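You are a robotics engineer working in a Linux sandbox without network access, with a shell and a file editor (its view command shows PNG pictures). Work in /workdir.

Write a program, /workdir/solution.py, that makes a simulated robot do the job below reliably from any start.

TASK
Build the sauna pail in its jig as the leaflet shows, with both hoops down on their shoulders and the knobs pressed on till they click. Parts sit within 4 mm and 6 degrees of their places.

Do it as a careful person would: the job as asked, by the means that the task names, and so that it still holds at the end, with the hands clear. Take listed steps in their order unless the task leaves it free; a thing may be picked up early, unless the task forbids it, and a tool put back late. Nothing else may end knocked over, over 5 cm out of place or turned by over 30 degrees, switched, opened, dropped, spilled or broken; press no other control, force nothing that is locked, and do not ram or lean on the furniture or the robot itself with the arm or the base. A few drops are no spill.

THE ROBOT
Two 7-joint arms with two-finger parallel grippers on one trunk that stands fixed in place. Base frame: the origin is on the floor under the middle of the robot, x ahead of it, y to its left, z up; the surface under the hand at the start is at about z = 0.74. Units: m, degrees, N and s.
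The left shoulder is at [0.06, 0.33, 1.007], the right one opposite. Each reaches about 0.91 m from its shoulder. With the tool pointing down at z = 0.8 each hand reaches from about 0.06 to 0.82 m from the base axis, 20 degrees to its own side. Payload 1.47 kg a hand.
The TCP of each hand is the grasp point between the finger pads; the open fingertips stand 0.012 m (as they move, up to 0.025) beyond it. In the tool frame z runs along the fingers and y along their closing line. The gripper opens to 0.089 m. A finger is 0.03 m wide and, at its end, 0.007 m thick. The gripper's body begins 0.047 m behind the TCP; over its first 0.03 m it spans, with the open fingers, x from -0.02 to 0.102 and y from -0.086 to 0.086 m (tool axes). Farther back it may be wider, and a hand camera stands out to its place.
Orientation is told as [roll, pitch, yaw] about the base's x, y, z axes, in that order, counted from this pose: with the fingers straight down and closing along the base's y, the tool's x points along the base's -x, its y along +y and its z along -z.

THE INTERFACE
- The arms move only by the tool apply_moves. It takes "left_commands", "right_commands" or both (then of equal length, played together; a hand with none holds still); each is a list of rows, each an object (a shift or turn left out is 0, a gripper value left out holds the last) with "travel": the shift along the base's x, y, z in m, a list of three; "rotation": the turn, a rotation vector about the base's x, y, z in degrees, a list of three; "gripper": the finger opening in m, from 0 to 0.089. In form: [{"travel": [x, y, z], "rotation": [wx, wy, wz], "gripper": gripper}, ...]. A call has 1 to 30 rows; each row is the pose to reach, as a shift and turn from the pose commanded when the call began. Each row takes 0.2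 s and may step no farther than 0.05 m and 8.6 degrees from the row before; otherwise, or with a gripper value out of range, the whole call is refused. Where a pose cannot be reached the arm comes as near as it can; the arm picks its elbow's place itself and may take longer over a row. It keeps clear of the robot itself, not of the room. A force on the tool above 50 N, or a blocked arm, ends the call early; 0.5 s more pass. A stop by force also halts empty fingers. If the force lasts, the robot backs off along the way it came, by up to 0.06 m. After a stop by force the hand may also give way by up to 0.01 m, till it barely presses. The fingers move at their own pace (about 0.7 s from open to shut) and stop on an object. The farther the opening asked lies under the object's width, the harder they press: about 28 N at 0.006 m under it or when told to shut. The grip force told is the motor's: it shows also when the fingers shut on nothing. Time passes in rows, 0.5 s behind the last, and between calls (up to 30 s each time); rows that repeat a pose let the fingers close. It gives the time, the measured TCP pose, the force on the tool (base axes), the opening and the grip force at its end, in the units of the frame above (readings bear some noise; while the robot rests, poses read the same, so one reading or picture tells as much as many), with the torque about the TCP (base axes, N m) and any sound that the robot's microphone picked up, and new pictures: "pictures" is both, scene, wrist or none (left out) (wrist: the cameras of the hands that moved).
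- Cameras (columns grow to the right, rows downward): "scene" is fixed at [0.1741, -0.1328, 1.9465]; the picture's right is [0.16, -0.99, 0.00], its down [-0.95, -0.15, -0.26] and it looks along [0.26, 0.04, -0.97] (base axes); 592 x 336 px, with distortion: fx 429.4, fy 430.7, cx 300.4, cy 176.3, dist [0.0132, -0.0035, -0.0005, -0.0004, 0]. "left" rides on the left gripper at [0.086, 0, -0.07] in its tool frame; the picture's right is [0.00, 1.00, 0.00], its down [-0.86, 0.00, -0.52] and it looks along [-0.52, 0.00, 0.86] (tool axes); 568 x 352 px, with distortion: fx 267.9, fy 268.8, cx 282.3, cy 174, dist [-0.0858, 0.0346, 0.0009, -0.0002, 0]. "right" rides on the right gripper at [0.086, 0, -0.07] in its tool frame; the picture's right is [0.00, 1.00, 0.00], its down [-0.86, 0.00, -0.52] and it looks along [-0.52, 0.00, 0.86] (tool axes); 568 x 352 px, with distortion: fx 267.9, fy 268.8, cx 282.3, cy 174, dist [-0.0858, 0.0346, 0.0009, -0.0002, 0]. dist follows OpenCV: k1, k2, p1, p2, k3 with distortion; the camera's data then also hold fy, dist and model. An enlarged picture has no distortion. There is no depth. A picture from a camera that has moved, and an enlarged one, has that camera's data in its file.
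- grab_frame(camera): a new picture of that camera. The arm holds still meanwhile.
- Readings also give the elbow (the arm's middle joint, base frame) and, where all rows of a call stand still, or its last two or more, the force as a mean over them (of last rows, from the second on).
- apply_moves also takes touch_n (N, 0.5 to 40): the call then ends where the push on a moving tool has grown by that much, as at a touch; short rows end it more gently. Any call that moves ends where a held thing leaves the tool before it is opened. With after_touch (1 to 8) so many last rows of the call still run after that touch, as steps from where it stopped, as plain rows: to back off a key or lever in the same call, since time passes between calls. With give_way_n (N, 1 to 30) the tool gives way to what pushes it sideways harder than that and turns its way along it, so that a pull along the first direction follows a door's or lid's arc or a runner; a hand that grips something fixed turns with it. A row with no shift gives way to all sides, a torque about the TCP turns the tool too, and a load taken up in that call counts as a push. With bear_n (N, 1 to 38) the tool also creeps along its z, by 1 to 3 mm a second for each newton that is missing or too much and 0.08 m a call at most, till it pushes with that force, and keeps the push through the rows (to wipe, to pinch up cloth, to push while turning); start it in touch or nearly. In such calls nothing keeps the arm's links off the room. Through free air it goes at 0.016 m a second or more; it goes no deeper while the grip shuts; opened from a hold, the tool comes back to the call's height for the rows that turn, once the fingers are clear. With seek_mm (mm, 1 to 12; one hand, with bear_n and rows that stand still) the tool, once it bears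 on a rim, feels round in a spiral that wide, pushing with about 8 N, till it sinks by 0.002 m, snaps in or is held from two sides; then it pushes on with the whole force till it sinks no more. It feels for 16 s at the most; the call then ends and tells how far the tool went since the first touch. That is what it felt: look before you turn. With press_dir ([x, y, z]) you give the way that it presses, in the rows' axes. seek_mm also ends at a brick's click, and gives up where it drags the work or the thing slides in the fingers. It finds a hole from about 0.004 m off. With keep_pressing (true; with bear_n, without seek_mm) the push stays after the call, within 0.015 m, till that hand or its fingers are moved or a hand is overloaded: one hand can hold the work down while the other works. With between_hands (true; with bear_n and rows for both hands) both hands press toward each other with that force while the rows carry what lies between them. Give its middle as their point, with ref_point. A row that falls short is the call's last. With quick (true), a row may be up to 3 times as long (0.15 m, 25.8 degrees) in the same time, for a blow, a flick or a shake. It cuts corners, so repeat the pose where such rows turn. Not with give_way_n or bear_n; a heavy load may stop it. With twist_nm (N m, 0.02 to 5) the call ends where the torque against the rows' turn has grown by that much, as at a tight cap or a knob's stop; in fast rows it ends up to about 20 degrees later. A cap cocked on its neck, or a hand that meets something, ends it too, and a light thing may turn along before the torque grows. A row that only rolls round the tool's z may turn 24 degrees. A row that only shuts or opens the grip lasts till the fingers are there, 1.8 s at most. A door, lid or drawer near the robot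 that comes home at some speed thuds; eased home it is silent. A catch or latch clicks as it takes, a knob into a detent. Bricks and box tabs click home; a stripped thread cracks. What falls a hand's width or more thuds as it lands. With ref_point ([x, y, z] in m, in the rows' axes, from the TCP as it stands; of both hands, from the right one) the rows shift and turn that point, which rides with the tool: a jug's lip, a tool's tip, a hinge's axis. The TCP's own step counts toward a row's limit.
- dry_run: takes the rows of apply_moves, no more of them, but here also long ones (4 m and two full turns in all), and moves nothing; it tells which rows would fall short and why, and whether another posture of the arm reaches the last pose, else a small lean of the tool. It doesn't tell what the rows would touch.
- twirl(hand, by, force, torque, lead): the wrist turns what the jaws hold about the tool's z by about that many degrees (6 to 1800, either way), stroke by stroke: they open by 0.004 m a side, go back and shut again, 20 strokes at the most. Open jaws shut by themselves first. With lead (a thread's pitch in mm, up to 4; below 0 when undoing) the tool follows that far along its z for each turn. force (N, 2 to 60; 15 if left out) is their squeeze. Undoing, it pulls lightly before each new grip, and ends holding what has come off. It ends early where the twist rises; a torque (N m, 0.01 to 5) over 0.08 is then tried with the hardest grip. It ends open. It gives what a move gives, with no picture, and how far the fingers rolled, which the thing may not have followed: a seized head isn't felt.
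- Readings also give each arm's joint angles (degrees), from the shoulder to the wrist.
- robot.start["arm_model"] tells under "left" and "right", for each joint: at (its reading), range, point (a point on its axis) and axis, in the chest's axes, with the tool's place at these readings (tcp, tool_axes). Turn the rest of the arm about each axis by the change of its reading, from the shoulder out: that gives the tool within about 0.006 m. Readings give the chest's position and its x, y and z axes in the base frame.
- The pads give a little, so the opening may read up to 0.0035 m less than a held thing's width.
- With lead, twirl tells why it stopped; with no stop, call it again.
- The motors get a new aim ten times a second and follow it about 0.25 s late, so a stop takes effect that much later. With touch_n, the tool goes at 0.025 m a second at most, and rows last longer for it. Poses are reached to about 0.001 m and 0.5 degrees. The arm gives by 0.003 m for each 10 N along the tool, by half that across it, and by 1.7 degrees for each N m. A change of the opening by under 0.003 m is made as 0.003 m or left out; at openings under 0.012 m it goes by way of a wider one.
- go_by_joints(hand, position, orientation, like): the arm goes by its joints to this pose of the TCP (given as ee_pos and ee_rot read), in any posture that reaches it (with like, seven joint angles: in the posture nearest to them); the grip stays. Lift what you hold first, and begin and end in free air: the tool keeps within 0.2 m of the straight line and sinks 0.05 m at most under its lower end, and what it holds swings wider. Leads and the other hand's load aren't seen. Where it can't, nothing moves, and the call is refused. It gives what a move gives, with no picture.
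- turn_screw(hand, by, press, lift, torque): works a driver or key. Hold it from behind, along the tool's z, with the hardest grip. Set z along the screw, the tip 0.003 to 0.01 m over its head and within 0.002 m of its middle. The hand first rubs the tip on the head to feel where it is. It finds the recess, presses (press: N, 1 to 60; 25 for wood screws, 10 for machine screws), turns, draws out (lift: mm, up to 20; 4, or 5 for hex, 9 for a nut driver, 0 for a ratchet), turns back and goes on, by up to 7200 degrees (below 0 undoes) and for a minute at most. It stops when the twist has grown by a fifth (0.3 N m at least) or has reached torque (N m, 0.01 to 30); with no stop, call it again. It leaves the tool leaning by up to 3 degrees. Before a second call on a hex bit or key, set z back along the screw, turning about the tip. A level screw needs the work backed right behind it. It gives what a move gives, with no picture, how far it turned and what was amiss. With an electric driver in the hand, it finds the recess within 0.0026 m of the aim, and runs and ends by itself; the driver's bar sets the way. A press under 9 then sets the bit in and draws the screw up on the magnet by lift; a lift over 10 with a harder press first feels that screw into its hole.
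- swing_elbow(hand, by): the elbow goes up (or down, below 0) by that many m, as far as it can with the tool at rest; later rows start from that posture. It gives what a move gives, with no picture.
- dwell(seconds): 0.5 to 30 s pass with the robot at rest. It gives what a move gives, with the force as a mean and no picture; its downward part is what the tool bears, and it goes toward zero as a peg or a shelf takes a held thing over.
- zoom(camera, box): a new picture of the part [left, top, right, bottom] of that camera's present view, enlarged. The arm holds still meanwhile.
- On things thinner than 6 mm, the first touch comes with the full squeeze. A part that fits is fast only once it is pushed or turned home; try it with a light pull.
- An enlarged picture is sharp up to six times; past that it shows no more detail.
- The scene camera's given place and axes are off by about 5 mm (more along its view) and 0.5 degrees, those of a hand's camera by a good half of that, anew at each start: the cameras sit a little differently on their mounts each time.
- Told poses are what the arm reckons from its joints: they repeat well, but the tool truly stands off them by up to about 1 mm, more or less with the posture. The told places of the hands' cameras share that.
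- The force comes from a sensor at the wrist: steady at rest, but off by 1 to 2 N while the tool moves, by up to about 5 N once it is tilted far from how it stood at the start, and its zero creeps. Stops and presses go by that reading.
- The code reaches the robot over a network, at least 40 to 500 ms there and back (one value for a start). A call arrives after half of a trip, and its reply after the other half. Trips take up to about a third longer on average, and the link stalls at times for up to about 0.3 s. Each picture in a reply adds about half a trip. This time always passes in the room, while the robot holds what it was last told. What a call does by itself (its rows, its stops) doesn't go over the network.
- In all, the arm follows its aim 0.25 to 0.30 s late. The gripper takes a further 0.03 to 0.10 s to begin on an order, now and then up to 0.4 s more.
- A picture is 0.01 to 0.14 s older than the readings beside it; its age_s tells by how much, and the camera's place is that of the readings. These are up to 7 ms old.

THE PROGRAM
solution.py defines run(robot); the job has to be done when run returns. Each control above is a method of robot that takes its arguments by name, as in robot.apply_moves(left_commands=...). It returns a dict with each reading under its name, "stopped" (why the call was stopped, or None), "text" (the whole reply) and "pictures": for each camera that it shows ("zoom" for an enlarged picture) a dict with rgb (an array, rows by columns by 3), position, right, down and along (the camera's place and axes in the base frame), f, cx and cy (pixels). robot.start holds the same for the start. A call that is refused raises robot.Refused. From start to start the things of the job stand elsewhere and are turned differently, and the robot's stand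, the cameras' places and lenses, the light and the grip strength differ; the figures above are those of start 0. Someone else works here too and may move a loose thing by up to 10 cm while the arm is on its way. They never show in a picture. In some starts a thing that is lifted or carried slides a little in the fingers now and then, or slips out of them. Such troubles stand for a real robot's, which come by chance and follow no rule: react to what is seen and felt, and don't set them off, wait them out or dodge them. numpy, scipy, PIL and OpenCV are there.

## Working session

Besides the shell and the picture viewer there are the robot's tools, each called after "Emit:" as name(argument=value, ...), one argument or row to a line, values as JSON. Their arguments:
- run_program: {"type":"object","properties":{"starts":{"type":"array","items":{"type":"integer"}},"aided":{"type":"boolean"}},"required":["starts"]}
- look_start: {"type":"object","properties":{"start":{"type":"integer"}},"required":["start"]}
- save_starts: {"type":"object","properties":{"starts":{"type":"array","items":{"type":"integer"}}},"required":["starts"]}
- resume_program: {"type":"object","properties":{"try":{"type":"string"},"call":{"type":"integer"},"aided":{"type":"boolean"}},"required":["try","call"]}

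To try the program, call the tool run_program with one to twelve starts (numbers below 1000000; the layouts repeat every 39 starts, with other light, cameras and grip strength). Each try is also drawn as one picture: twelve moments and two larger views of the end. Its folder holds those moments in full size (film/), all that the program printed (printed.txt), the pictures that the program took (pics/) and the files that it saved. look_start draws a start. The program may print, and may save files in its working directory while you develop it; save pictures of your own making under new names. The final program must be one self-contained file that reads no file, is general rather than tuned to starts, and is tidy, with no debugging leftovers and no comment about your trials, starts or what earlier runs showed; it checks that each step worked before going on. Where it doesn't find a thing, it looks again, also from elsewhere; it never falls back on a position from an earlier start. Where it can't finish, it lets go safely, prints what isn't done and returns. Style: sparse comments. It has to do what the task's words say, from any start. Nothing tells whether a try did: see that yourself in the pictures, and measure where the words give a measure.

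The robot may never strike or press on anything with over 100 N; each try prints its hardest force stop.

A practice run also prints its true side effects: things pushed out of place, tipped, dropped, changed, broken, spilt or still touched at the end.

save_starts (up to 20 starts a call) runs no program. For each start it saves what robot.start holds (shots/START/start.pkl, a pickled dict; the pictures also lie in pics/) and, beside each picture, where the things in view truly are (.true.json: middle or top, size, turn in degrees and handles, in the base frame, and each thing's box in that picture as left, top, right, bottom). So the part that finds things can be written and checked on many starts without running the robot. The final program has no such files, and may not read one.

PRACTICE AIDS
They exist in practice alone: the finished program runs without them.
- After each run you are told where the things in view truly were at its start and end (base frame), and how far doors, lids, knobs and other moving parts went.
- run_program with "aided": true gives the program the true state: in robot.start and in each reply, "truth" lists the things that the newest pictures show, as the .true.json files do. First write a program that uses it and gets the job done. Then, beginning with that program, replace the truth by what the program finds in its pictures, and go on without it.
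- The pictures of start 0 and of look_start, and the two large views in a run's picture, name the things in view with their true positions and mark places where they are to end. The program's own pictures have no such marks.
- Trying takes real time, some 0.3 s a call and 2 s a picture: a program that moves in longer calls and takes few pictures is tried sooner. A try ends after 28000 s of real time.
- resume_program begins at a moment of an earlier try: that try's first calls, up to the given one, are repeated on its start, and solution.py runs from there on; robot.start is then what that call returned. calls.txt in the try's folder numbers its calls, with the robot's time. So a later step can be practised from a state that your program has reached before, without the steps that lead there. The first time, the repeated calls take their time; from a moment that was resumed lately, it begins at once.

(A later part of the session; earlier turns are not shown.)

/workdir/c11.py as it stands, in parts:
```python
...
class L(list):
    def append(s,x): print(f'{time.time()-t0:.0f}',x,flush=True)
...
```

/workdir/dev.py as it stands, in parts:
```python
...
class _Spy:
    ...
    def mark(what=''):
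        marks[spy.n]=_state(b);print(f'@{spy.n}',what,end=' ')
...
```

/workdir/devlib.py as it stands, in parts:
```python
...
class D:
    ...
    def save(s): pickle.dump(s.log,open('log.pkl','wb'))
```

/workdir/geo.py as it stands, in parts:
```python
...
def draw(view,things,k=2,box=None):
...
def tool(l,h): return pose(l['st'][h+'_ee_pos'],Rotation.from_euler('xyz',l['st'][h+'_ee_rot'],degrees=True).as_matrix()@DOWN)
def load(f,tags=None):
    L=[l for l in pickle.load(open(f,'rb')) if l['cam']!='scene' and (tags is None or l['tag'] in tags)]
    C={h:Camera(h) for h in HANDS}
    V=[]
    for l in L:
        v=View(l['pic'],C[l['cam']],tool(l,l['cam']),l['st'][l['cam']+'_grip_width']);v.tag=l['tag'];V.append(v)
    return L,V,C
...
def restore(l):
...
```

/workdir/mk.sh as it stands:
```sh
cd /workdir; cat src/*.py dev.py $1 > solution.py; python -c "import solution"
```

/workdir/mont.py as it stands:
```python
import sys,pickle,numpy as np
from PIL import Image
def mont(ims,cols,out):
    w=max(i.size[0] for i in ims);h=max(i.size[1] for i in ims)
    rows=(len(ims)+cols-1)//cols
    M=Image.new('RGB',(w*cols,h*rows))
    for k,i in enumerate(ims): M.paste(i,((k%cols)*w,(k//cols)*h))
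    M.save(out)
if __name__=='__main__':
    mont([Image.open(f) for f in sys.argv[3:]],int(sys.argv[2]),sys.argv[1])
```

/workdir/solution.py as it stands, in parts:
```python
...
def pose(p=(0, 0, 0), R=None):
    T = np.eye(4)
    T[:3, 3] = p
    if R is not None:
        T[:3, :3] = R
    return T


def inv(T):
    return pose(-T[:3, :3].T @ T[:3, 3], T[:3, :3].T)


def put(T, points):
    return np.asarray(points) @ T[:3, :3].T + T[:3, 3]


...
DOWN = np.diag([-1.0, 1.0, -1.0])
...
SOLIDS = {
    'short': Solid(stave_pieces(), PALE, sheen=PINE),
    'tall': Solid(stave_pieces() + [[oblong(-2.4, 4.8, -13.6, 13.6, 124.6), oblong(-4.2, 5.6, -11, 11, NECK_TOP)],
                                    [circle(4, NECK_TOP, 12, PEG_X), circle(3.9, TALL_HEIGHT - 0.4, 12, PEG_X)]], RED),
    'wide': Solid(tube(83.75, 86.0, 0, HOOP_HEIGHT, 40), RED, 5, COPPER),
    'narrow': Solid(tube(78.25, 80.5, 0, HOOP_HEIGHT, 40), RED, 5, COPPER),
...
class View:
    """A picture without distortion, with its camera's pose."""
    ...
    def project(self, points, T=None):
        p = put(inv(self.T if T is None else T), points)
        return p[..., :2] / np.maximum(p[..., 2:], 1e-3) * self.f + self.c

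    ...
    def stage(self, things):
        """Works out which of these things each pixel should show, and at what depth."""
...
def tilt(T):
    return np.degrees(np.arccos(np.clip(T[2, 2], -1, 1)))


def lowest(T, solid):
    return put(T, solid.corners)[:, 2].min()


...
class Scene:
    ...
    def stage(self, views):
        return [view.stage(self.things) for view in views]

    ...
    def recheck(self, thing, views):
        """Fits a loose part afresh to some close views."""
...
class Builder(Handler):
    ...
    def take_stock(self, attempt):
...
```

View /tmp/s.png

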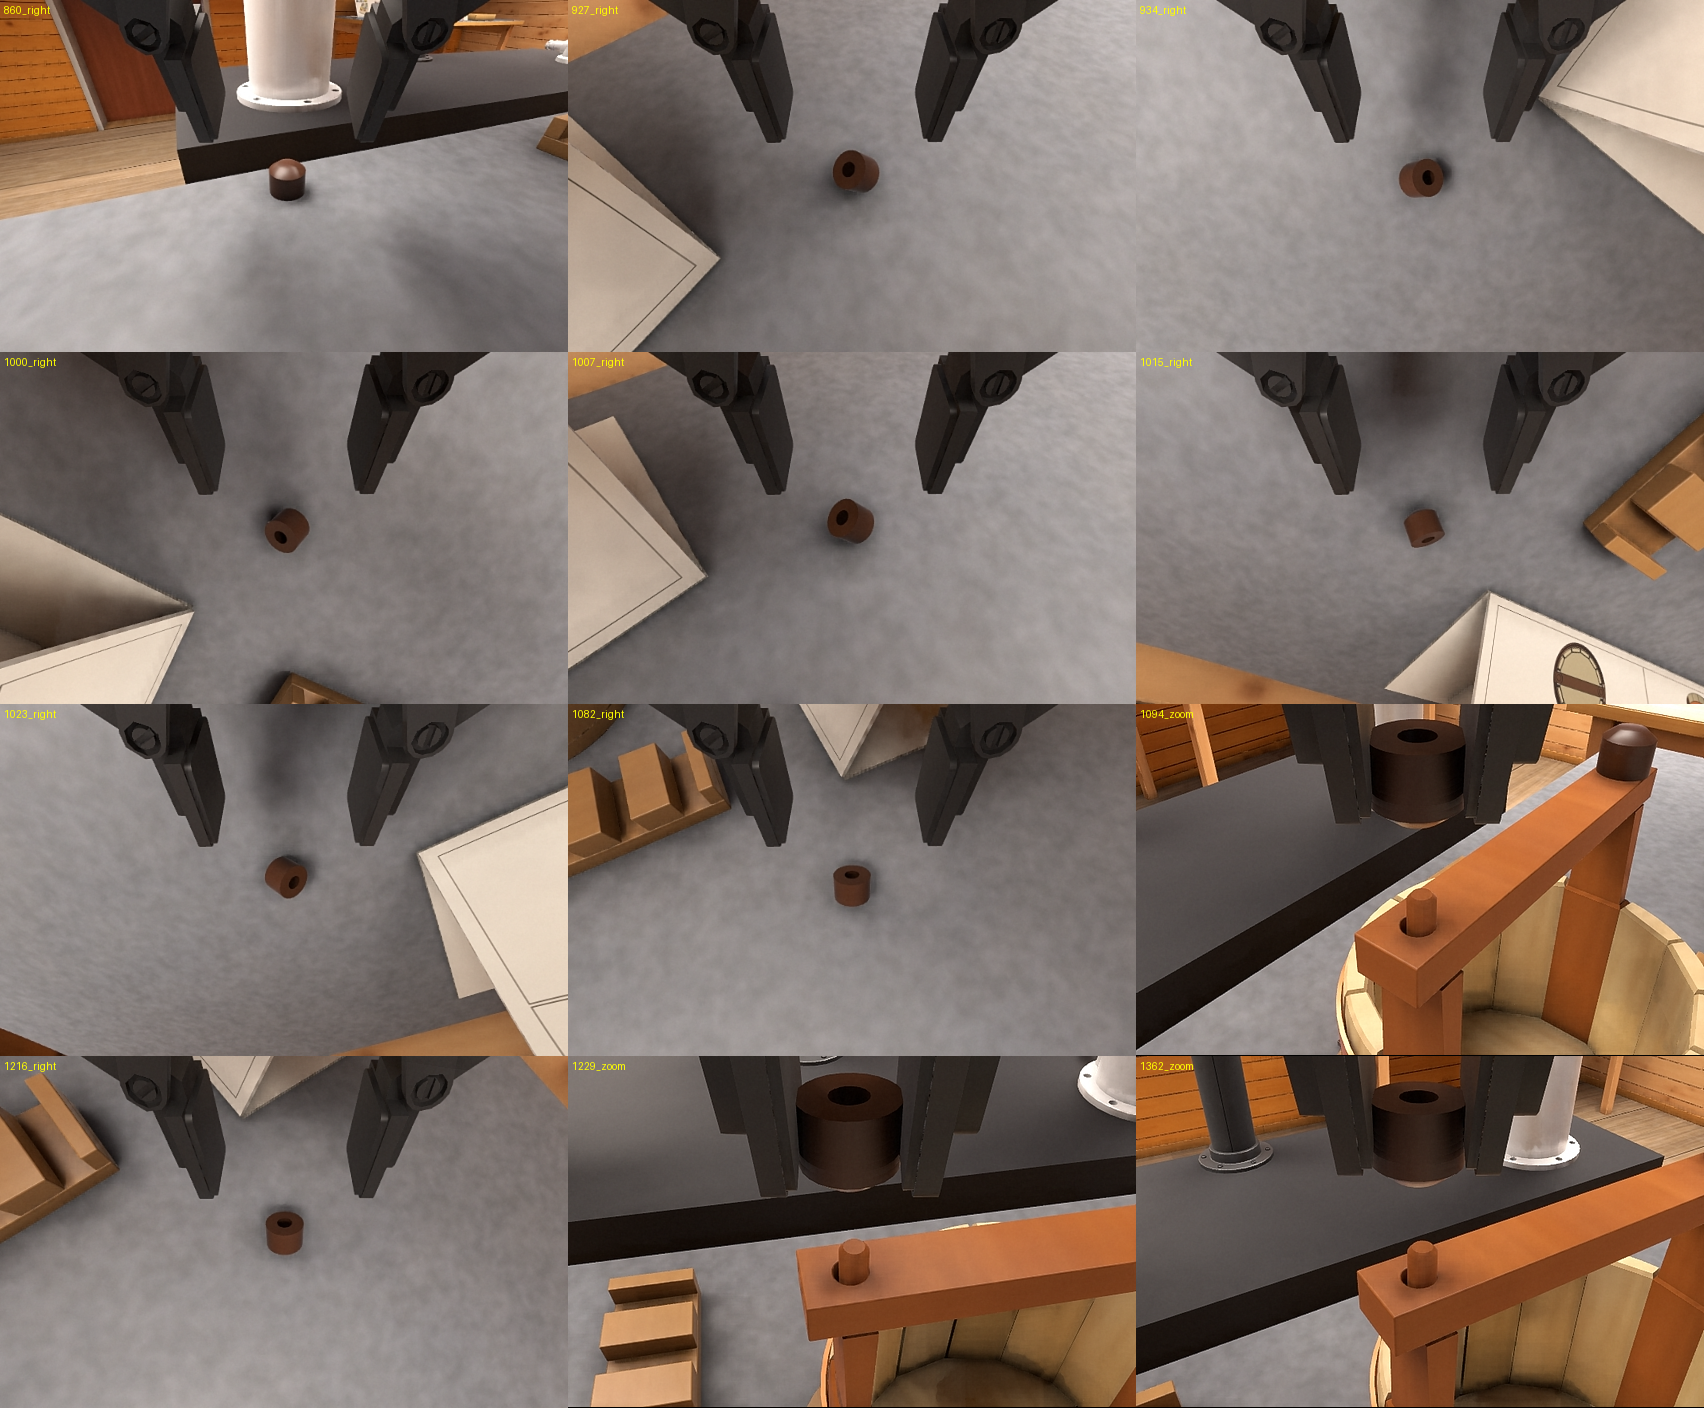

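```bash
cd /workdir && cat src/d_view.py; sed -n 1,44p src/b_solid.py; sed -n 1,60p src/c_parts.py | grep -n "KNOB\|DARK"; sed -n 28,50p src/e_scene.py; sed -n '/def glance/,/^$/p;/def survey/,/^$/p' src/h_look.py
```

```text
# ---------------------------------------------------------------- pictures

class Camera:
    """What is learnt about a camera: how it truly sits against its told place, and where that is on the tool."""

    def __init__(self, name):
        self.name, self.offset, self.mounts, self.swatches = name, np.eye(4), [], []
        self.f = self.c = self.dist = self.size = None

    @property
    def mount(self):
        mean = np.mean(self.mounts[:40], 0)
        return pose(mean[:3, 3], Rotation.from_matrix(mean[:3, :3]).as_matrix())

    @property
    def felt(self):
        """The tint of the table's felt, the bluest thing on it."""
        swatches = np.concatenate(self.swatches)
        blue = swatches[:, 1] - swatches[:, 0]
        return np.median(swatches[blue > np.percentile(blue, 62)], 0)

    def raw_pixels(self, tool, points):
        p = put(inv(tool @ self.mount @ self.offset), points)
        xy = np.clip(p[:, :2] / np.maximum(p[:, 2:], 0.02), -1.3, 1.3)
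        r2 = (xy * xy).sum(1, keepdims=True)
        return xy * (1 + self.dist[0] * r2 + self.dist[1] * r2 * r2) * self.f + self.c


class View:
    """A picture without distortion, with its camera's pose."""

    def __init__(self, picture, camera, tool, opening):
        self.camera = camera
        self.f = np.array([picture['f'], picture.get('fy', picture['f'])])
        self.c = np.array([picture['cx'], picture['cy']])
        self.rgb = np.ascontiguousarray(picture['rgb'])
        self.size = np.array(self.rgb.shape[1::-1])
        if 'dist' in picture:
            camera.f, camera.c, camera.dist, camera.size = self.f, self.c, np.array(picture['dist'], float), self.size
            K = np.array([[self.f[0], 0, self.c[0]], [0, self.f[1], self.c[1]], [0, 0, 1]])
            self.rgb = cv2.undistort(self.rgb, K, camera.dist)
        axes = np.array([picture['right'], picture['down'], picture['along']], float).T
        self.told = pose(picture['position'], Rotation.from_matrix(axes).as_matrix())
        camera.mounts.append(inv(tool) @ self.told)
        self.tone = np.sqrt(cv2.GaussianBlur(self.rgb.astype(np.float32), (0, 0), 0.7) + 12)
        self.blind = np.zeros(self.rgb.shape[:2], np.uint8)
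        for piece in gripper(opening).pieces[:6]:
            uv = self.project(put(self.tool, piece.reshape(-1, 3)), self.told)
            cv2.fillConvexPoly(self.blind, cv2.convexHull(np.clip(uv, -9999, 9999).astype(np.int32)), 1)
        self.blind = cv2.dilate(self.blind, np.ones((3, 3)), iterations=int(self.f[0] / 130)) > 0
        if 'dist' in picture and len(camera.swatches) < 10:
            v, u, _, seen = self.pixels(grid((0.3, 0.75), (-0.55, 0.55), TABLE, 0.01).reshape(-1, 3))
            camera.swatches.append(tints(self.rgb[v[seen], u[seen]]))
        self.patches, self.staged = {}, []
        self.label = self.depth = self.gains = None

    def odds(self):
        return colour_odds(cv2.GaussianBlur(self.rgb.astype(np.float32), (0, 0), 0.6), self.camera.felt)

    def felt(self):
        return (self.odds[FELT] > 128) & (self.rgb.max(-1) < 245)

    @property
    def T(self):
        return self.told @ self.camera.offset

    @property
    def tool(self):
        return self.told @ inv(self.camera.mount)

    def local(self, points):
        return put(inv(self.T), points)

    def project(self, points, T=None):
        p = put(inv(self.T if T is None else T), points)
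        return p[..., :2] / np.maximum(p[..., 2:], 1e-3) * self.f + self.c

    def inside(self, uv, border=2):
        return ((uv >= border) & (uv <= self.size - 1 - border)).all(-1)

    def pixels(self, points):
        """Row, column and depth of the points, and which of them are in sight."""
        p = self.local(points)
        uv = p[:, :2] / np.maximum(p[:, 2:], 1e-3) * self.f + self.c
        u, v = np.clip(np.rint(uv), 0, self.size - 1).astype(int).T
        return v, u, p[:, 2], self.inside(uv) & ~self.blind[v, u]

    def rays(self, low, high):
        """The rays, at depth one, through a window of pixels."""
        x, y = (((np.arange(low[i], high[i]) - self.c[i]) / self.f[i]).astype(np.float32) for i in (0, 1))
        return x[None, :], y[:, None]

    def patch(self, thing):
        """The window that a thing covers, and its depth there."""
        key = thing.kind, thing.T.tobytes(), self.camera.offset.tobytes()
        if key not in self.patches:
            T = inv(self.T) @ thing.T
            windows = []
            for piece, planes in zip(thing.solid.pieces, thing.solid.planes):
                p = put(T, piece.reshape(-1, 3))
                uv = p[:, :2] / np.maximum(p[:, 2:], 0.01) * self.f + self.c
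                low, high = np.maximum(uv.min(0), 0).astype(int), np.minimum(uv.max(0) + 2, self.size).astype(int)
                if (high > low).all():
                    windows.append((low, high, (planes @ inv(T)).astype(np.float32)))
            first = np.min([w[0] for w in windows] or [(0, 0)], 0)
            last = np.max([w[1] for w in windows] or [(0, 0)], 0)
            depth = np.full((last - first)[::-1], np.inf, np.float32)
            for low, high, planes in windows:
                x, y = self.rays(low, high)
                a, b, c, d = planes.T[:, :, None, None]
                rate = a * x + b * y + c
                cut = -d / np.where(rate == 0, np.float32(1e-12), rate)
                enter, leave = np.where(rate < 0, cut, 0).max(0), np.where(rate >= 0, cut, np.inf).min(0)
                part = depth[window(low - first, high - first)]
                np.minimum(part, np.where(enter < leave, enter, np.inf), out=part)
            if len(self.patches) > 80:
                self.patches.clear()
            self.patches[key] = window(first, last), depth
        return self.patches[key]

    def stage(self, things):
        """Works out which of these things each pixel should show, and at what depth."""
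        self.staged = list(things)
        self.label = np.full(self.blind.shape, -1, np.int8)
        self.depth = np.full(self.blind.shape, np.inf, np.float32)
        for index, thing in enumerate(self.staged):
            where, depth = self.patch(thing)
            self.label[where][depth < self.depth[where]] = index
            np.minimum(self.depth[where], depth, out=self.depth[where])
        return self

    def area(self, thing):
        """The pixels that lie well within a staged thing."""
        return (cv2.erode(np.uint8(self.label == self.staged.index(thing)), None) > 0) & ~self.blind

    def gain(self, thing):
        """The evidence for a thing that isn't staged, summed over the area that it would show; and that area."""
        where, depth = self.patch(thing)
        seen = (depth < self.depth[where]) & ~self.blind[where]
        alike = np.array([other.solid.colour == thing.solid.colour for other in self.staged] + [False])
        gains, behind = self.gains[thing.solid.colour][where][seen], alike[self.label[where][seen]]
        area = (depth[seen] / self.f[0]) ** 2
        return np.where(behind, np.minimum(gains, 0), gains) @ area, area[~behind].sum()

    def shows(self, thing, points, slack=3 * MM):
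        """Which of a thing's points no other staged thing hides."""
        v, u, depth, seen = self.pixels(points)
        own = self.staged.index(thing) if thing in self.staged else -2
        return seen & ((self.label[v, u] == own) | (self.depth[v, u] > depth - slack))


def grid(xs, ys, z, step):
    x, y = np.meshgrid(np.arange(*xs, step), np.arange(*ys, step), indexing='ij')
    return np.stack([x, y, np.full_like(x, z)], -1)


def window(low, high):
    return slice(low[1], high[1]), slice(low[0], high[0])


def sample(image, uv):
    uv = uv.astype(np.float32)
    return cv2.remap(image, uv[..., 0], uv[..., 1], cv2.INTER_LINEAR, borderMode=cv2.BORDER_REPLICATE)


def thinned(index, most):
    return index[np.linspace(0, len(index) - 1, min(len(index), most)).astype(int)]


def visible_edges(thing, view, most=120):
    """Indices of the edge points in sight, and which of them lie on the outline."""
    solid = thing.solid
    eye = put(inv(thing.T), view.T[:3, 3])
    sight = unit(eye - solid.edge)
    a, b = (solid.n1 * sight).sum(1), (solid.n2 * sight).sum(1)
    outline = a * b <= 0
    index = np.flatnonzero(outline | (solid.sharp & (a > 0.15) & (b > 0.15)))
    index = thinned(index[view.shows(thing, put(thing.T, solid.edge[index]))], 2 * most)
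    lifted = solid.edge[index] + 0.4 * MM * unit(solid.n1[index] + solid.n2[index])
    index = thinned(index[~solid.hides(eye, lifted)], most)
    return index, outline[index]


def match_edges(thing, view, index, outline, reach):
    """For each edge point the likeliest edge in the picture within reach (m): its pixel, normal and merit."""
    solid, R = thing.solid, thing.T[:3, :3]
    points = put(thing.T, solid.edge[index])
    uv = view.project(points)
    along = unit(view.project(points + MM * solid.tangent[index] @ R.T) - uv)
    normal = along[:, ::-1] * [1, -1]
    out = view.project(points + MM * (solid.n1[index] + solid.n2[index]) @ R.T) - uv
    normal *= np.where((normal * out).sum(1) < 0, -1, 1)[:, None]
    span = float(np.clip(reach * view.f[0] / np.median(view.local(points)[:, 2]), 1.6, 30))
    steps = np.arange(-np.ceil(span) - 3, np.ceil(span) + 3.1, 0.5)
    line = uv[:, None] + steps[:, None] * normal[:, None]
    tone = sum(sample(view.tone, line + s * along[:, None]) for s in (-1.2, 0, 1.2)) / 3
    slope = np.linalg.norm(tone[:, 2:] - tone[:, :-2], axis=2)
    before, here, after = slope[:, :-2], slope[:, 1:-1], slope[:, 2:]
    steps, line = steps[2:-2], line[:, 2:-2]
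    merit = here ** 2 / (here ** 2 + 0.45 ** 2) * ((here >= before) & (here > after)) * view.inside(line)
    within, beyond = (sample(view.odds[solid.sheen], line + s * normal[:, None]) / 255 for s in (-1.8, 2.5))
    merit *= (0.15 + 0.85 * within) * np.where(outline[:, None], 1 - 0.45 * beyond, 0.3 + 0.4 * beyond)
    best = (merit * np.exp(-0.5 * (steps / (0.7 * span)) ** 2) * (np.abs(steps) <= span + 0.5)).argmax(1)
    pick = np.arange(len(index)), best
    bend = np.minimum(before[pick] - 2 * here[pick] + after[pick], -1e-6)
    offset = steps[best] + np.clip(0.25 * (before[pick] - after[pick]) / bend, -0.25, 0.25)
    return uv + offset[:, None] * normal, normal, merit[pick] * (best > 0)


def nudge(x):
    return pose(x[:3], turn(np.degrees(x[3:])))


def refine(things, views, leeway, reaches=(4, 2, 1), frame=None, cameras=(), most=120):
    """Moves the things as one until their edges meet the pictures', and tells how well they do.

    The leeway is how far they may well be off along (mm) and about (degrees) the frame's axes.
    The cameras named have their offsets fitted too.
    """
    frame = pose(things[0].middle) if frame is None else frame
    starts, offsets = [inv(frame) @ thing.T for thing in things], [camera.offset for camera in cameras]
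    leeway = np.r_[leeway, np.tile([4, 4, 4, 0.5, 0.5, 0.5], len(cameras))]
    stiffness = (np.maximum(leeway, 1e-3) * np.tile([MM] * 3 + [np.pi / 180] * 3, 1 + len(cameras))) ** -2.0
    x, quality = np.zeros(len(leeway)), 0.0
    for reach in reaches:
        matches = []
        for view, thing in itertools.product(views, things):
            index, outline = visible_edges(thing, view, most)
            if len(index) >= 6:
                matches.append((view, thing, index, *match_edges(thing, view, index, outline, reach * MM)))
        for _ in range(3 * bool(matches)):
            H, g, merits = np.diag(stiffness), -stiffness * x, []
            for view, thing, index, uv, normal, merit in matches:
                points = put(thing.T, thing.solid.edge[index])
                p = view.local(points)
                scale = view.f[0] / p[:, 2]
                miss = ((p[:, :2] / p[:, 2:] * view.f + view.c - uv) * normal).sum(1) / scale
                slope = np.c_[normal, -(normal * p[:, :2]).sum(1) / p[:, 2]]
                lever = (points - frame[:3, 3]) @ frame[:3, :3] - x[:3]
                push = slope @ view.T[:3, :3].T @ frame[:3, :3]
                J = np.zeros((len(p), len(x)))
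                J[:, :6] = np.c_[push, np.cross(lever, push)]
                if view.camera in cameras:
                    k = 6 + 6 * cameras.index(view.camera)
                    J[:, k:k + 6] = -np.c_[slope, np.cross(p, slope)]
                noise = np.hypot(0.4 / scale, 0.25 * MM)
                weight = merit / (1 + (miss / np.maximum(noise, 0.35 * reach * MM)) ** 2) / noise ** 2 * 0.3
                H, g = H + (J.T * weight) @ J, g - J.T @ (weight * miss)
                merits.append(merit * np.exp(-0.5 * (miss / (1.5 * noise)) ** 2))
            x, quality = x + np.linalg.solve(H, g), np.concatenate(merits).mean()
            for thing, start in zip(things, starts):
                thing.T = frame @ nudge(x[:6]) @ start
            for k, (camera, offset) in enumerate(zip(cameras, offsets)):
                camera.offset = offset @ nudge(x[6 + 6 * k:12 + 6 * k])
    return quality


# ---------------------------------------------------------------- solids

FELT, PALE, BROWN, RED, DARK, PAPER, COPPER, PINE = range(8)


class Solid:
    """Convex pieces, each spanned by a lower and an upper ring of corners (mm, counter-clockwise)."""

    def __init__(self, pieces, colour, spacing=4.0, sheen=None):
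        self.colour, self.sheen = colour, sheen or colour
        self.pieces = [np.array(p, float) * MM for p in pieces]
        self.corners = np.concatenate([p.reshape(-1, 3) for p in self.pieces])
        self.middle = (self.corners.min(0) + self.corners.max(0)) / 2
        self.radius = np.linalg.norm(self.corners - self.middle, axis=1).max()
        self.planes = np.tile([0, 0, 0, -1.0], (len(pieces), max(p.shape[1] for p in self.pieces) + 2, 1))
        edges, skin = [], []
        for planes, (low, high) in zip(self.planes, self.pieces):
            low2, high2 = np.roll(low, -1, 0), np.roll(high, -1, 0)
            side = unit(np.cross(high2 - low, high - low2))
            cap = unit(np.cross(low - low.mean(0), low2 - low.mean(0)).sum(0))
            normals = np.r_[side, [cap, -cap]]
            planes[:len(normals)] = np.c_[normals, -(np.r_[low, high] @ normals.T).max(0)]
            for i in range(len(low)):
                edges += [(low[i], high[i], side[i], side[i - 1]), (low[i], low2[i], side[i], -cap),
                          (high[i], high2[i], side[i], cap)]
            layers = int(np.linalg.norm(high - low, axis=1).max() / (spacing * MM)) + 2
            for s in np.linspace(0, 1, layers):
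                ring = low + s * (high - low)
                skin += [spread(a, b, spacing * MM) for a, b in zip(ring, np.roll(ring, -1, 0))]
                if s in (0, 1):
                    skin += [spread(a, ring.mean(0), spacing * MM) for a in np.concatenate(skin[-len(ring):])]
        skin = np.concatenate(skin)
        self.skin = skin[np.unique(np.round(skin / (0.7 * spacing * MM)), axis=0, return_index=True)[1]]
        self.skin = np.r_[self.corners, self.skin]
        rows = []
        for a, b, n1, n2 in edges:
            rows += [(p, unit(b - a), n1, n2) for p in spread(a, b, 0.6 * spacing * MM)]
        p, t, n1, n2 = np.array(rows).transpose(1, 0, 2)
        free = (self.distance(p + 0.3 * MM * (n1 - n2)) > 0) & (self.distance(p + 0.3 * MM * (n2 - n1)) > 0)
        self.edge, self.tangent, self.n1, self.n2 = p[free], t[free], n1[free], n2[free]
        self.sharp = (self.n1 * self.n2).sum(1) < 0.7

15:HOOP_HEIGHT, BAR_HEIGHT, KNOB_HEIGHT = 17.0, 14.0, 18.0
47:    'knob': Solid([[circle(11, 0), circle(11, 15)], [circle(11, 15), circle(5, KNOB_HEIGHT)]], DARK, 2.5),
def flipped(thing, R):
    middle = thing.solid.middle
    return Thing(thing.kind, thing.T @ pose(middle - R @ middle, R))


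def frame_about(axis):
    """A rotation whose z is this axis and whose x points as far up as it can."""
    y = unit(np.cross(axis, UP) + [1e-6, 0, 0])
    return np.array([np.cross(y, axis), y, axis]).T


def tilt(T):
    return np.degrees(np.arccos(np.clip(T[2, 2], -1, 1)))


def lowest(T, solid):
    return put(T, solid.corners)[:, 2].min()


def levelled(T):
    return pose(T[:3, 3], rz(heading(T[:2, 0] + [T[1, 1], -T[0, 1]])))


    def survey(self, turned, more=False):
        """Pictures from all round, afresh or in addition to the last ones. The first also set the cameras right."""
        rig, scene = self.rig, self.scene
        first, centre = scene.outline is None, scene.jig[:3, 3]
        ring = centre + np.r_[circle(105, 0), circle(105, 32)] * MM
        self.views, close = self.views if more else [], []
        for hand in sorted(HANDS, key=lambda hand: hand in self.parked):
            mirror = np.array([1, SIDE[hand], 1])
            if rig.opening(hand) < 0.08:
                self.rise(hand)
                rig.grip(hand, 0.089)
            for k, (eye, target) in enumerate(SURVEY):
                target = np.array([*target, 0])
                if self.look(hand, centre + mirror * (target + rz(turned) @ (eye - target)), centre + mirror * target):
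                    self.views.append(rig.picture(hand))
                    if first and k in (0, 5):
                        close.append(rig.picture(hand, ring))
            for angle in (-130, -40, 50, 140) if first else ():
                if self.look(hand, centre + mirror * (rz(angle) @ [0.13, 0, 0.365]), centre + 0.03 * UP):
                    close.append(rig.picture(hand, ring))
        scene.loose, cameras = [], list(rig.cameras.values())
        del scene.fixtures[3:]
        if first:
            scene.fit_jig(close, (6, 4, 3), cameras, 0)
            scene.find_table(self.views)
        scene.find_racks(self.views)
        if first:
            scene.find_heading(close)
            scene.fit_jig(close + self.views, (3, 2, 1.5), cameras)
            for rack in scene.fixtures[3:]:
                refine([rack], scene.stage(self.views), (3, 3, 0, 0, 0, 2), (2, 1.5))
            scene.fit_jig(close + self.views, (1.5, 1), cameras)
        scene.find_leaflet(self.views)
        scene.measure_built(self.views, close=False)
        scene.find_parts(self.views)

    def glance(self, hand):
        """A wide picture; a mishap if it shows that things have moved."""
        self.rig.rest()
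        view = self.rig.picture(hand)
        change = self.scene.changed(view)
        if change:
            raise Mishap(change)
        return view
```

```bash
cd /workdir && python - <<'E'
import glob,json,re,os,numpy as np
from PIL import Image,ImageDraw
r='runs/059_start395/'
fs=sorted(glob.glob(r+'pics/*.json'),key=lambda f:int(re.match(r'\d+',os.path.basename(f)).group()))
L=[f for f in fs if 'zoom' in f or json.load(open(f))['position'][2]<1.0][-15:-3]
out=Image.new('RGB',(426*4,264*3))
for i,f in enumerate(L):
    im=Image.open(f[:-4]+'png').convert('RGB').rotate(180);im.thumbnail((426,264));ImageDraw.Draw(im).text((4,4),os.path.basename(f),fill=(255,255,0))
    out.paste(im,(i%4*426,i//4*264))
out.save('/tmp/s.png')
E
```

```text
(no output)
```

View /tmp/s.png

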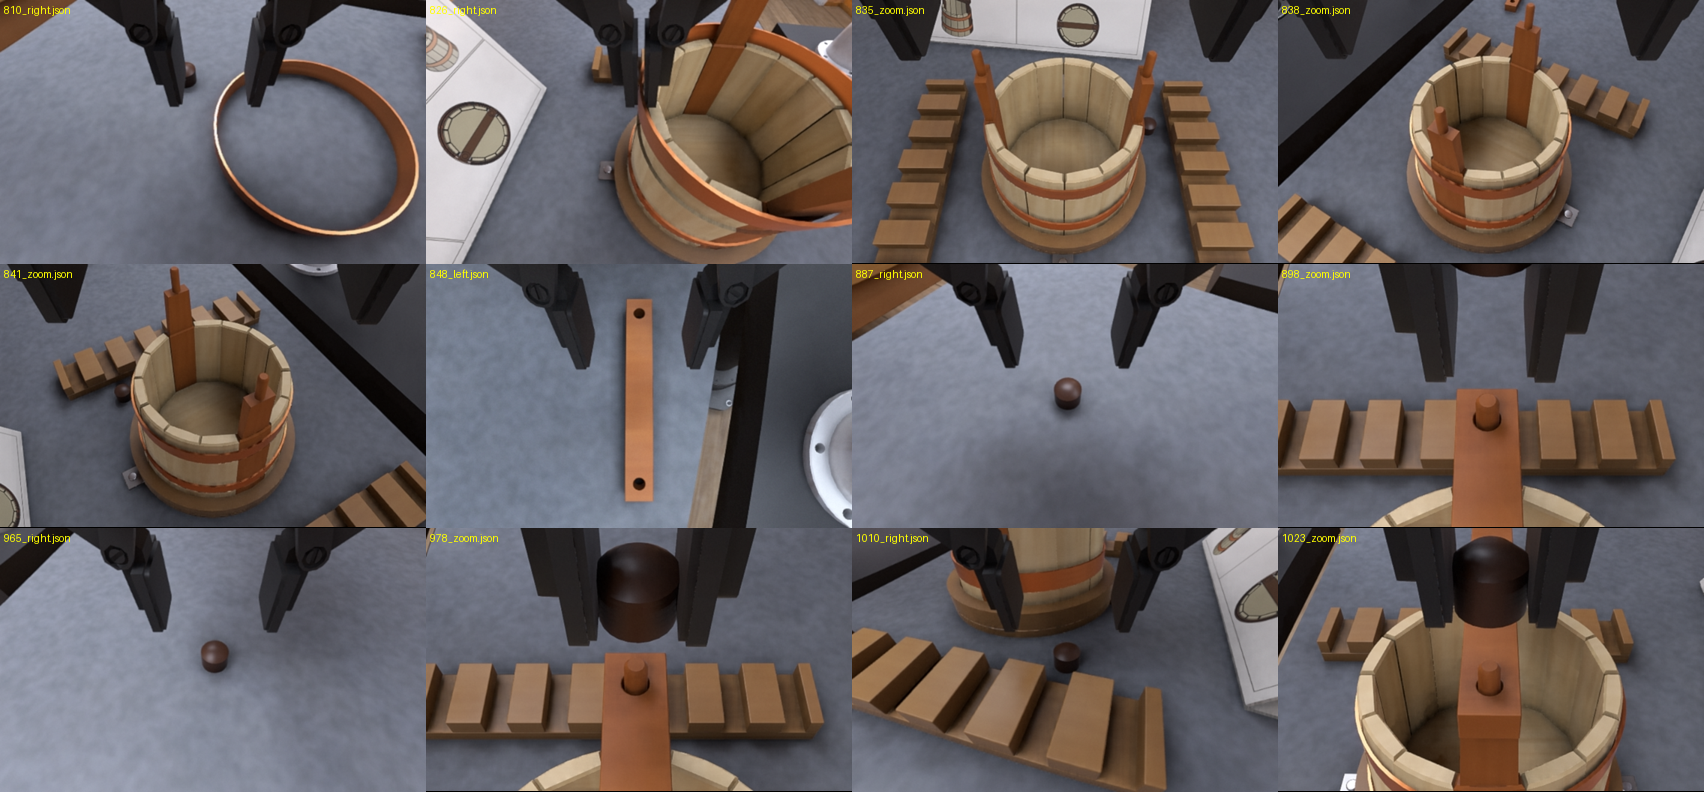

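```bash
cd /workdir && cp solution.py v/final_059.py && cat > x14.py <<'E'
def MAIN(b):
    b.take_stock(0);b.mark();print('done')
E
sh mk.sh x14.py; ls runs/*/log0.pkl | wc -l; df -h . | tail -1; sed -n 34,48p geo.py; grep -l "knob stops [12]" runs/*/dev.txt
```

```text
76
/dev/vda        252G  9.2G   72G  12% /
        out=[]
        for k,T,q,c in ts: t=Thing(k,T);t.quality,t.cover=q,c;out.append(t)
        return out
    S.fixtures,S.built,S.loose,S.outline=f(st['fixtures']),f(st['built']),f(st['loose']),st['outline']
    for h,c in C.items(): c.__dict__.update(st['cams'][h]);c.mounts=list(c.mounts);c.swatches=list(c.swatches)
    v=View(l['pic'],C[l['cam']],tool(l,l['cam']),l['st'][l['cam']+'_grip_width'])
    return S,v,(f(st['held'])[0] if st['held'] else None)
def log(r):
    L=[l for f in sorted(glob.glob(f'/workdir/runs/{r}/log*.pkl')) for l in pickle.load(open(f,'rb'))]
    for l in L:
        if 'pic' in l and l['pic']['rgb'].ndim<3: l['pic']['rgb']=cv2.imdecode(l['pic']['rgb'],1)
    return L
runs/024_start186/dev.txt
```

Emit:
run_program(
  starts=[393],
  aided=true,
)

```text
start 393: the program ran to its end; ended at 153 s after 86 calls; force stops 0; side effects: none; picture: runs/060_start393/film.png
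truly, at the start (base frame, m): tall brown stave middle [0.236, -0.203, 0.839], turned -139.0 degrees; short pale stave middle [0.617, -0.198, 0.802], turned 170.0 degrees; short pale stave middle [0.451, -0.102, 0.802], turned -177.0 degrees; short pale stave middle [0.603, -0.08, 0.802], turned 132.0 degrees; short pale stave middle [0.313, -0.042, 0.802], turned -53.0 degrees; short pale stave middle [0.556, 0.058, 0.802], turned 20.0 degrees; short pale stave middle [0.568, -0.003, 0.802], turned -134.0 degrees; tall brown stave middle [0.282, 0.053, 0.839], turned 126.0 degrees; short pale stave middle [0.424, 0.245, 0.802], turned 118.0 degrees; short pale stave middle [0.232, 0.236, 0.802], turned -169.0 degrees; short pale stave middle [0.236, -0.009, 0.802], turned -145.0 degrees; short pale stave middle [0.519, 0.116, 0.802], turned 102.0 degrees; short pale stave middle [0.329, 0.476, 0.802], turned -83.0 degrees; short pale stave middle [0.242, 0.364, 0.802], turned 102.0 degrees; wide copper hoop middle [0.508, 0.438, 0.748], turned 51.0 degrees; narrow copper hoop middle [0.418, -0.346, 0.748], turned 52.0 degrees
truly, at the end (base frame, m): tall brown stave middle [0.236, -0.203, 0.839], turned -139.0 degrees; short pale stave middle [0.617, -0.198, 0.802], turned 170.0 degrees; short pale stave middle [0.451, -0.102, 0.802], turned -177.0 degrees; short pale stave middle [0.603, -0.08, 0.802], turned 132.0 degrees; short pale stave middle [0.313, -0.042, 0.802], turned -53.0 degrees; short pale stave middle [0.556, 0.058, 0.802], turned 20.0 degrees; short pale stave middle [0.568, -0.003, 0.802], turned -134.0 degrees; tall brown stave middle [0.282, 0.053, 0.839], turned 126.0 degrees; short pale stave middle [0.424, 0.245, 0.802], turned 118.0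 degrees; short pale stave middle [0.232, 0.236, 0.802], turned -169.0 degrees; short pale stave middle [0.236, -0.009, 0.802], turned -145.0 degrees; short pale stave middle [0.519, 0.116, 0.802], turned 102.0 degrees; short pale stave middle [0.329, 0.476, 0.802], turned -83.0 degrees; short pale stave middle [0.242, 0.364, 0.802], turned 102.0 degrees; wide copper hoop middle [0.508, 0.438, 0.748], turned 51.0 degrees; narrow copper hoop middle [0.418, -0.346, 0.748], turned 52.0 degrees
[]
@85  done
clock 133.5 cpu 22 MB 519
```

```bash
cd /workdir && cp v/final_059.py solution.py && cat > x15.py <<'E'
# collects the pairs of close views of loose knobs
from geo import *
import re
cases=[]
for d in sorted(glob.glob('runs/*/log0.pkl')):
    r=d.split('/')[1]
    if int(r[:3])<22: continue
    try: L=[l for f in sorted(glob.glob(f'runs/{r}/log*.pkl')) for l in pickle.load(open(f,'rb'))]
    except Exception as e: continue
    for a,b in zip(L,L[1:]):
        st=b.get('state')
        if not st or not a.get('state') or st['held'] or 'dist' not in b['pic'] or b['pic']['position'][2]>0.94 or a['cam']!=b['cam'] or b['n']-a['n']!=3: continue
        tip=put(tool(b,b['cam']),np.array([0,0,0.065]))
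        ks=[(np.linalg.norm(put(T,SOLIDS[k].middle)-tip),i) for i,(k,T,q,c) in enumerate(st['loose']) if k=='knob']
        if ks and min(ks)[0]<0.03:
            for l in (a,b):
                if l['pic']['rgb'].ndim<3: l['pic']['rgb']=cv2.imdecode(l['pic']['rgb'],1)
            cases.append((f"{r}@{b['n']}",a,b,min(ks)[1]))
st=pickle.load(open('runs/060_start393/marks.pkl','rb'))['marks'][85]
mount=np.mean(st['cams']['right']['mounts'][:40],0)
def entry(n,where):
    p=json.load(open(f'runs/059_start393/pics/{n:03d}_right.json'));p['rgb']=np.array(Image.open(f'runs/059_start393/pics/{n:03d}_right.png').convert('RGB'))
    T=pose(p['position'],Rotation.from_matrix(np.array([p['right'],p['down'],p['along']]).T).as_matrix())@inv(mount)
    return dict(cam='right',pic=p,state={**st,'loose':[('knob',pose(where),0.5,0.5)]},st={'right_ee_pos':T[:3,3],'right_ee_rot':Rotation.from_matrix(T[:3,:3]@DOWN).as_euler('xyz',degrees=True),'right_grip_width':0.056})
ns=sorted(int(os.path.basename(f).split('_')[0]) for f in glob.glob('runs/059_start393/pics/*_right.json'))
for n in (860,927,934,1000,1007,1015,1023,1082,1216,1350):
    b=entry(n,[0,0,0]);tip=put(tool(b,'right'),np.array([0,0,0.062]));w=[*tip[:2],0.74]
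    cases.append((f'393@{n}',entry(ns[ns.index(n)-1],w),entry(n,w),0))
pickle.dump(cases,open('/tmp/knobs.pkl','wb'));print(len(cases))
E
python x15.py && cat > x16.py <<'E'
from geo import *
from PIL import ImageDraw
import io,contextlib
cases=pickle.load(open('/tmp/knobs.pkl','rb'))
ims=[];t0=time.time()
for name,a,b,i in cases:
    try: S,v,_=restore(b)
    except Exception as e: continue
    v0=View(a['pic'],v.camera,tool(a,a['cam']),a['st'][a['cam']+'_grip_width'])
    k=S.loose[i];m=k.middle
    k.T=pose([*m[:2],lowest(k.T,k.solid)])
    with contextlib.redirect_stdout(io.StringIO()) as o: S.recheck(k,[v0,v])
    u=v.project(k.middle);im=np.array(draw(v.stage(S.things),[k],2))
    c=((u+0.5)*2).astype(int)
    im=Image.fromarray(np.clip(im*1.6,0,255).astype(np.uint8)).crop((c[0]-70,c[1]-70,c[0]+70,c[1]+70)).rotate(180)
    d=ImageDraw.Draw(im);d.text((1,1),name.replace('_start','_'),fill=(255,255,0));d.text((1,126),f'{tilt(k.T):.0f} q{k.quality:.2f} '+o.getvalue().strip()[5:],fill=(255,0,0) if tilt(k.T)>5 else (0,0,255))
    ims.append(im)
W=12
out=Image.new('RGB',(140*W,140*((len(ims)+W-1)//W)))
for j,im in enumerate(ims): out.paste(im,(j%W*140,j//W*140))
out.save('/tmp/s.png');print(len(ims),time.time()-t0)
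E
python x16.py
```

```text
150
150 39.97057390213013
```

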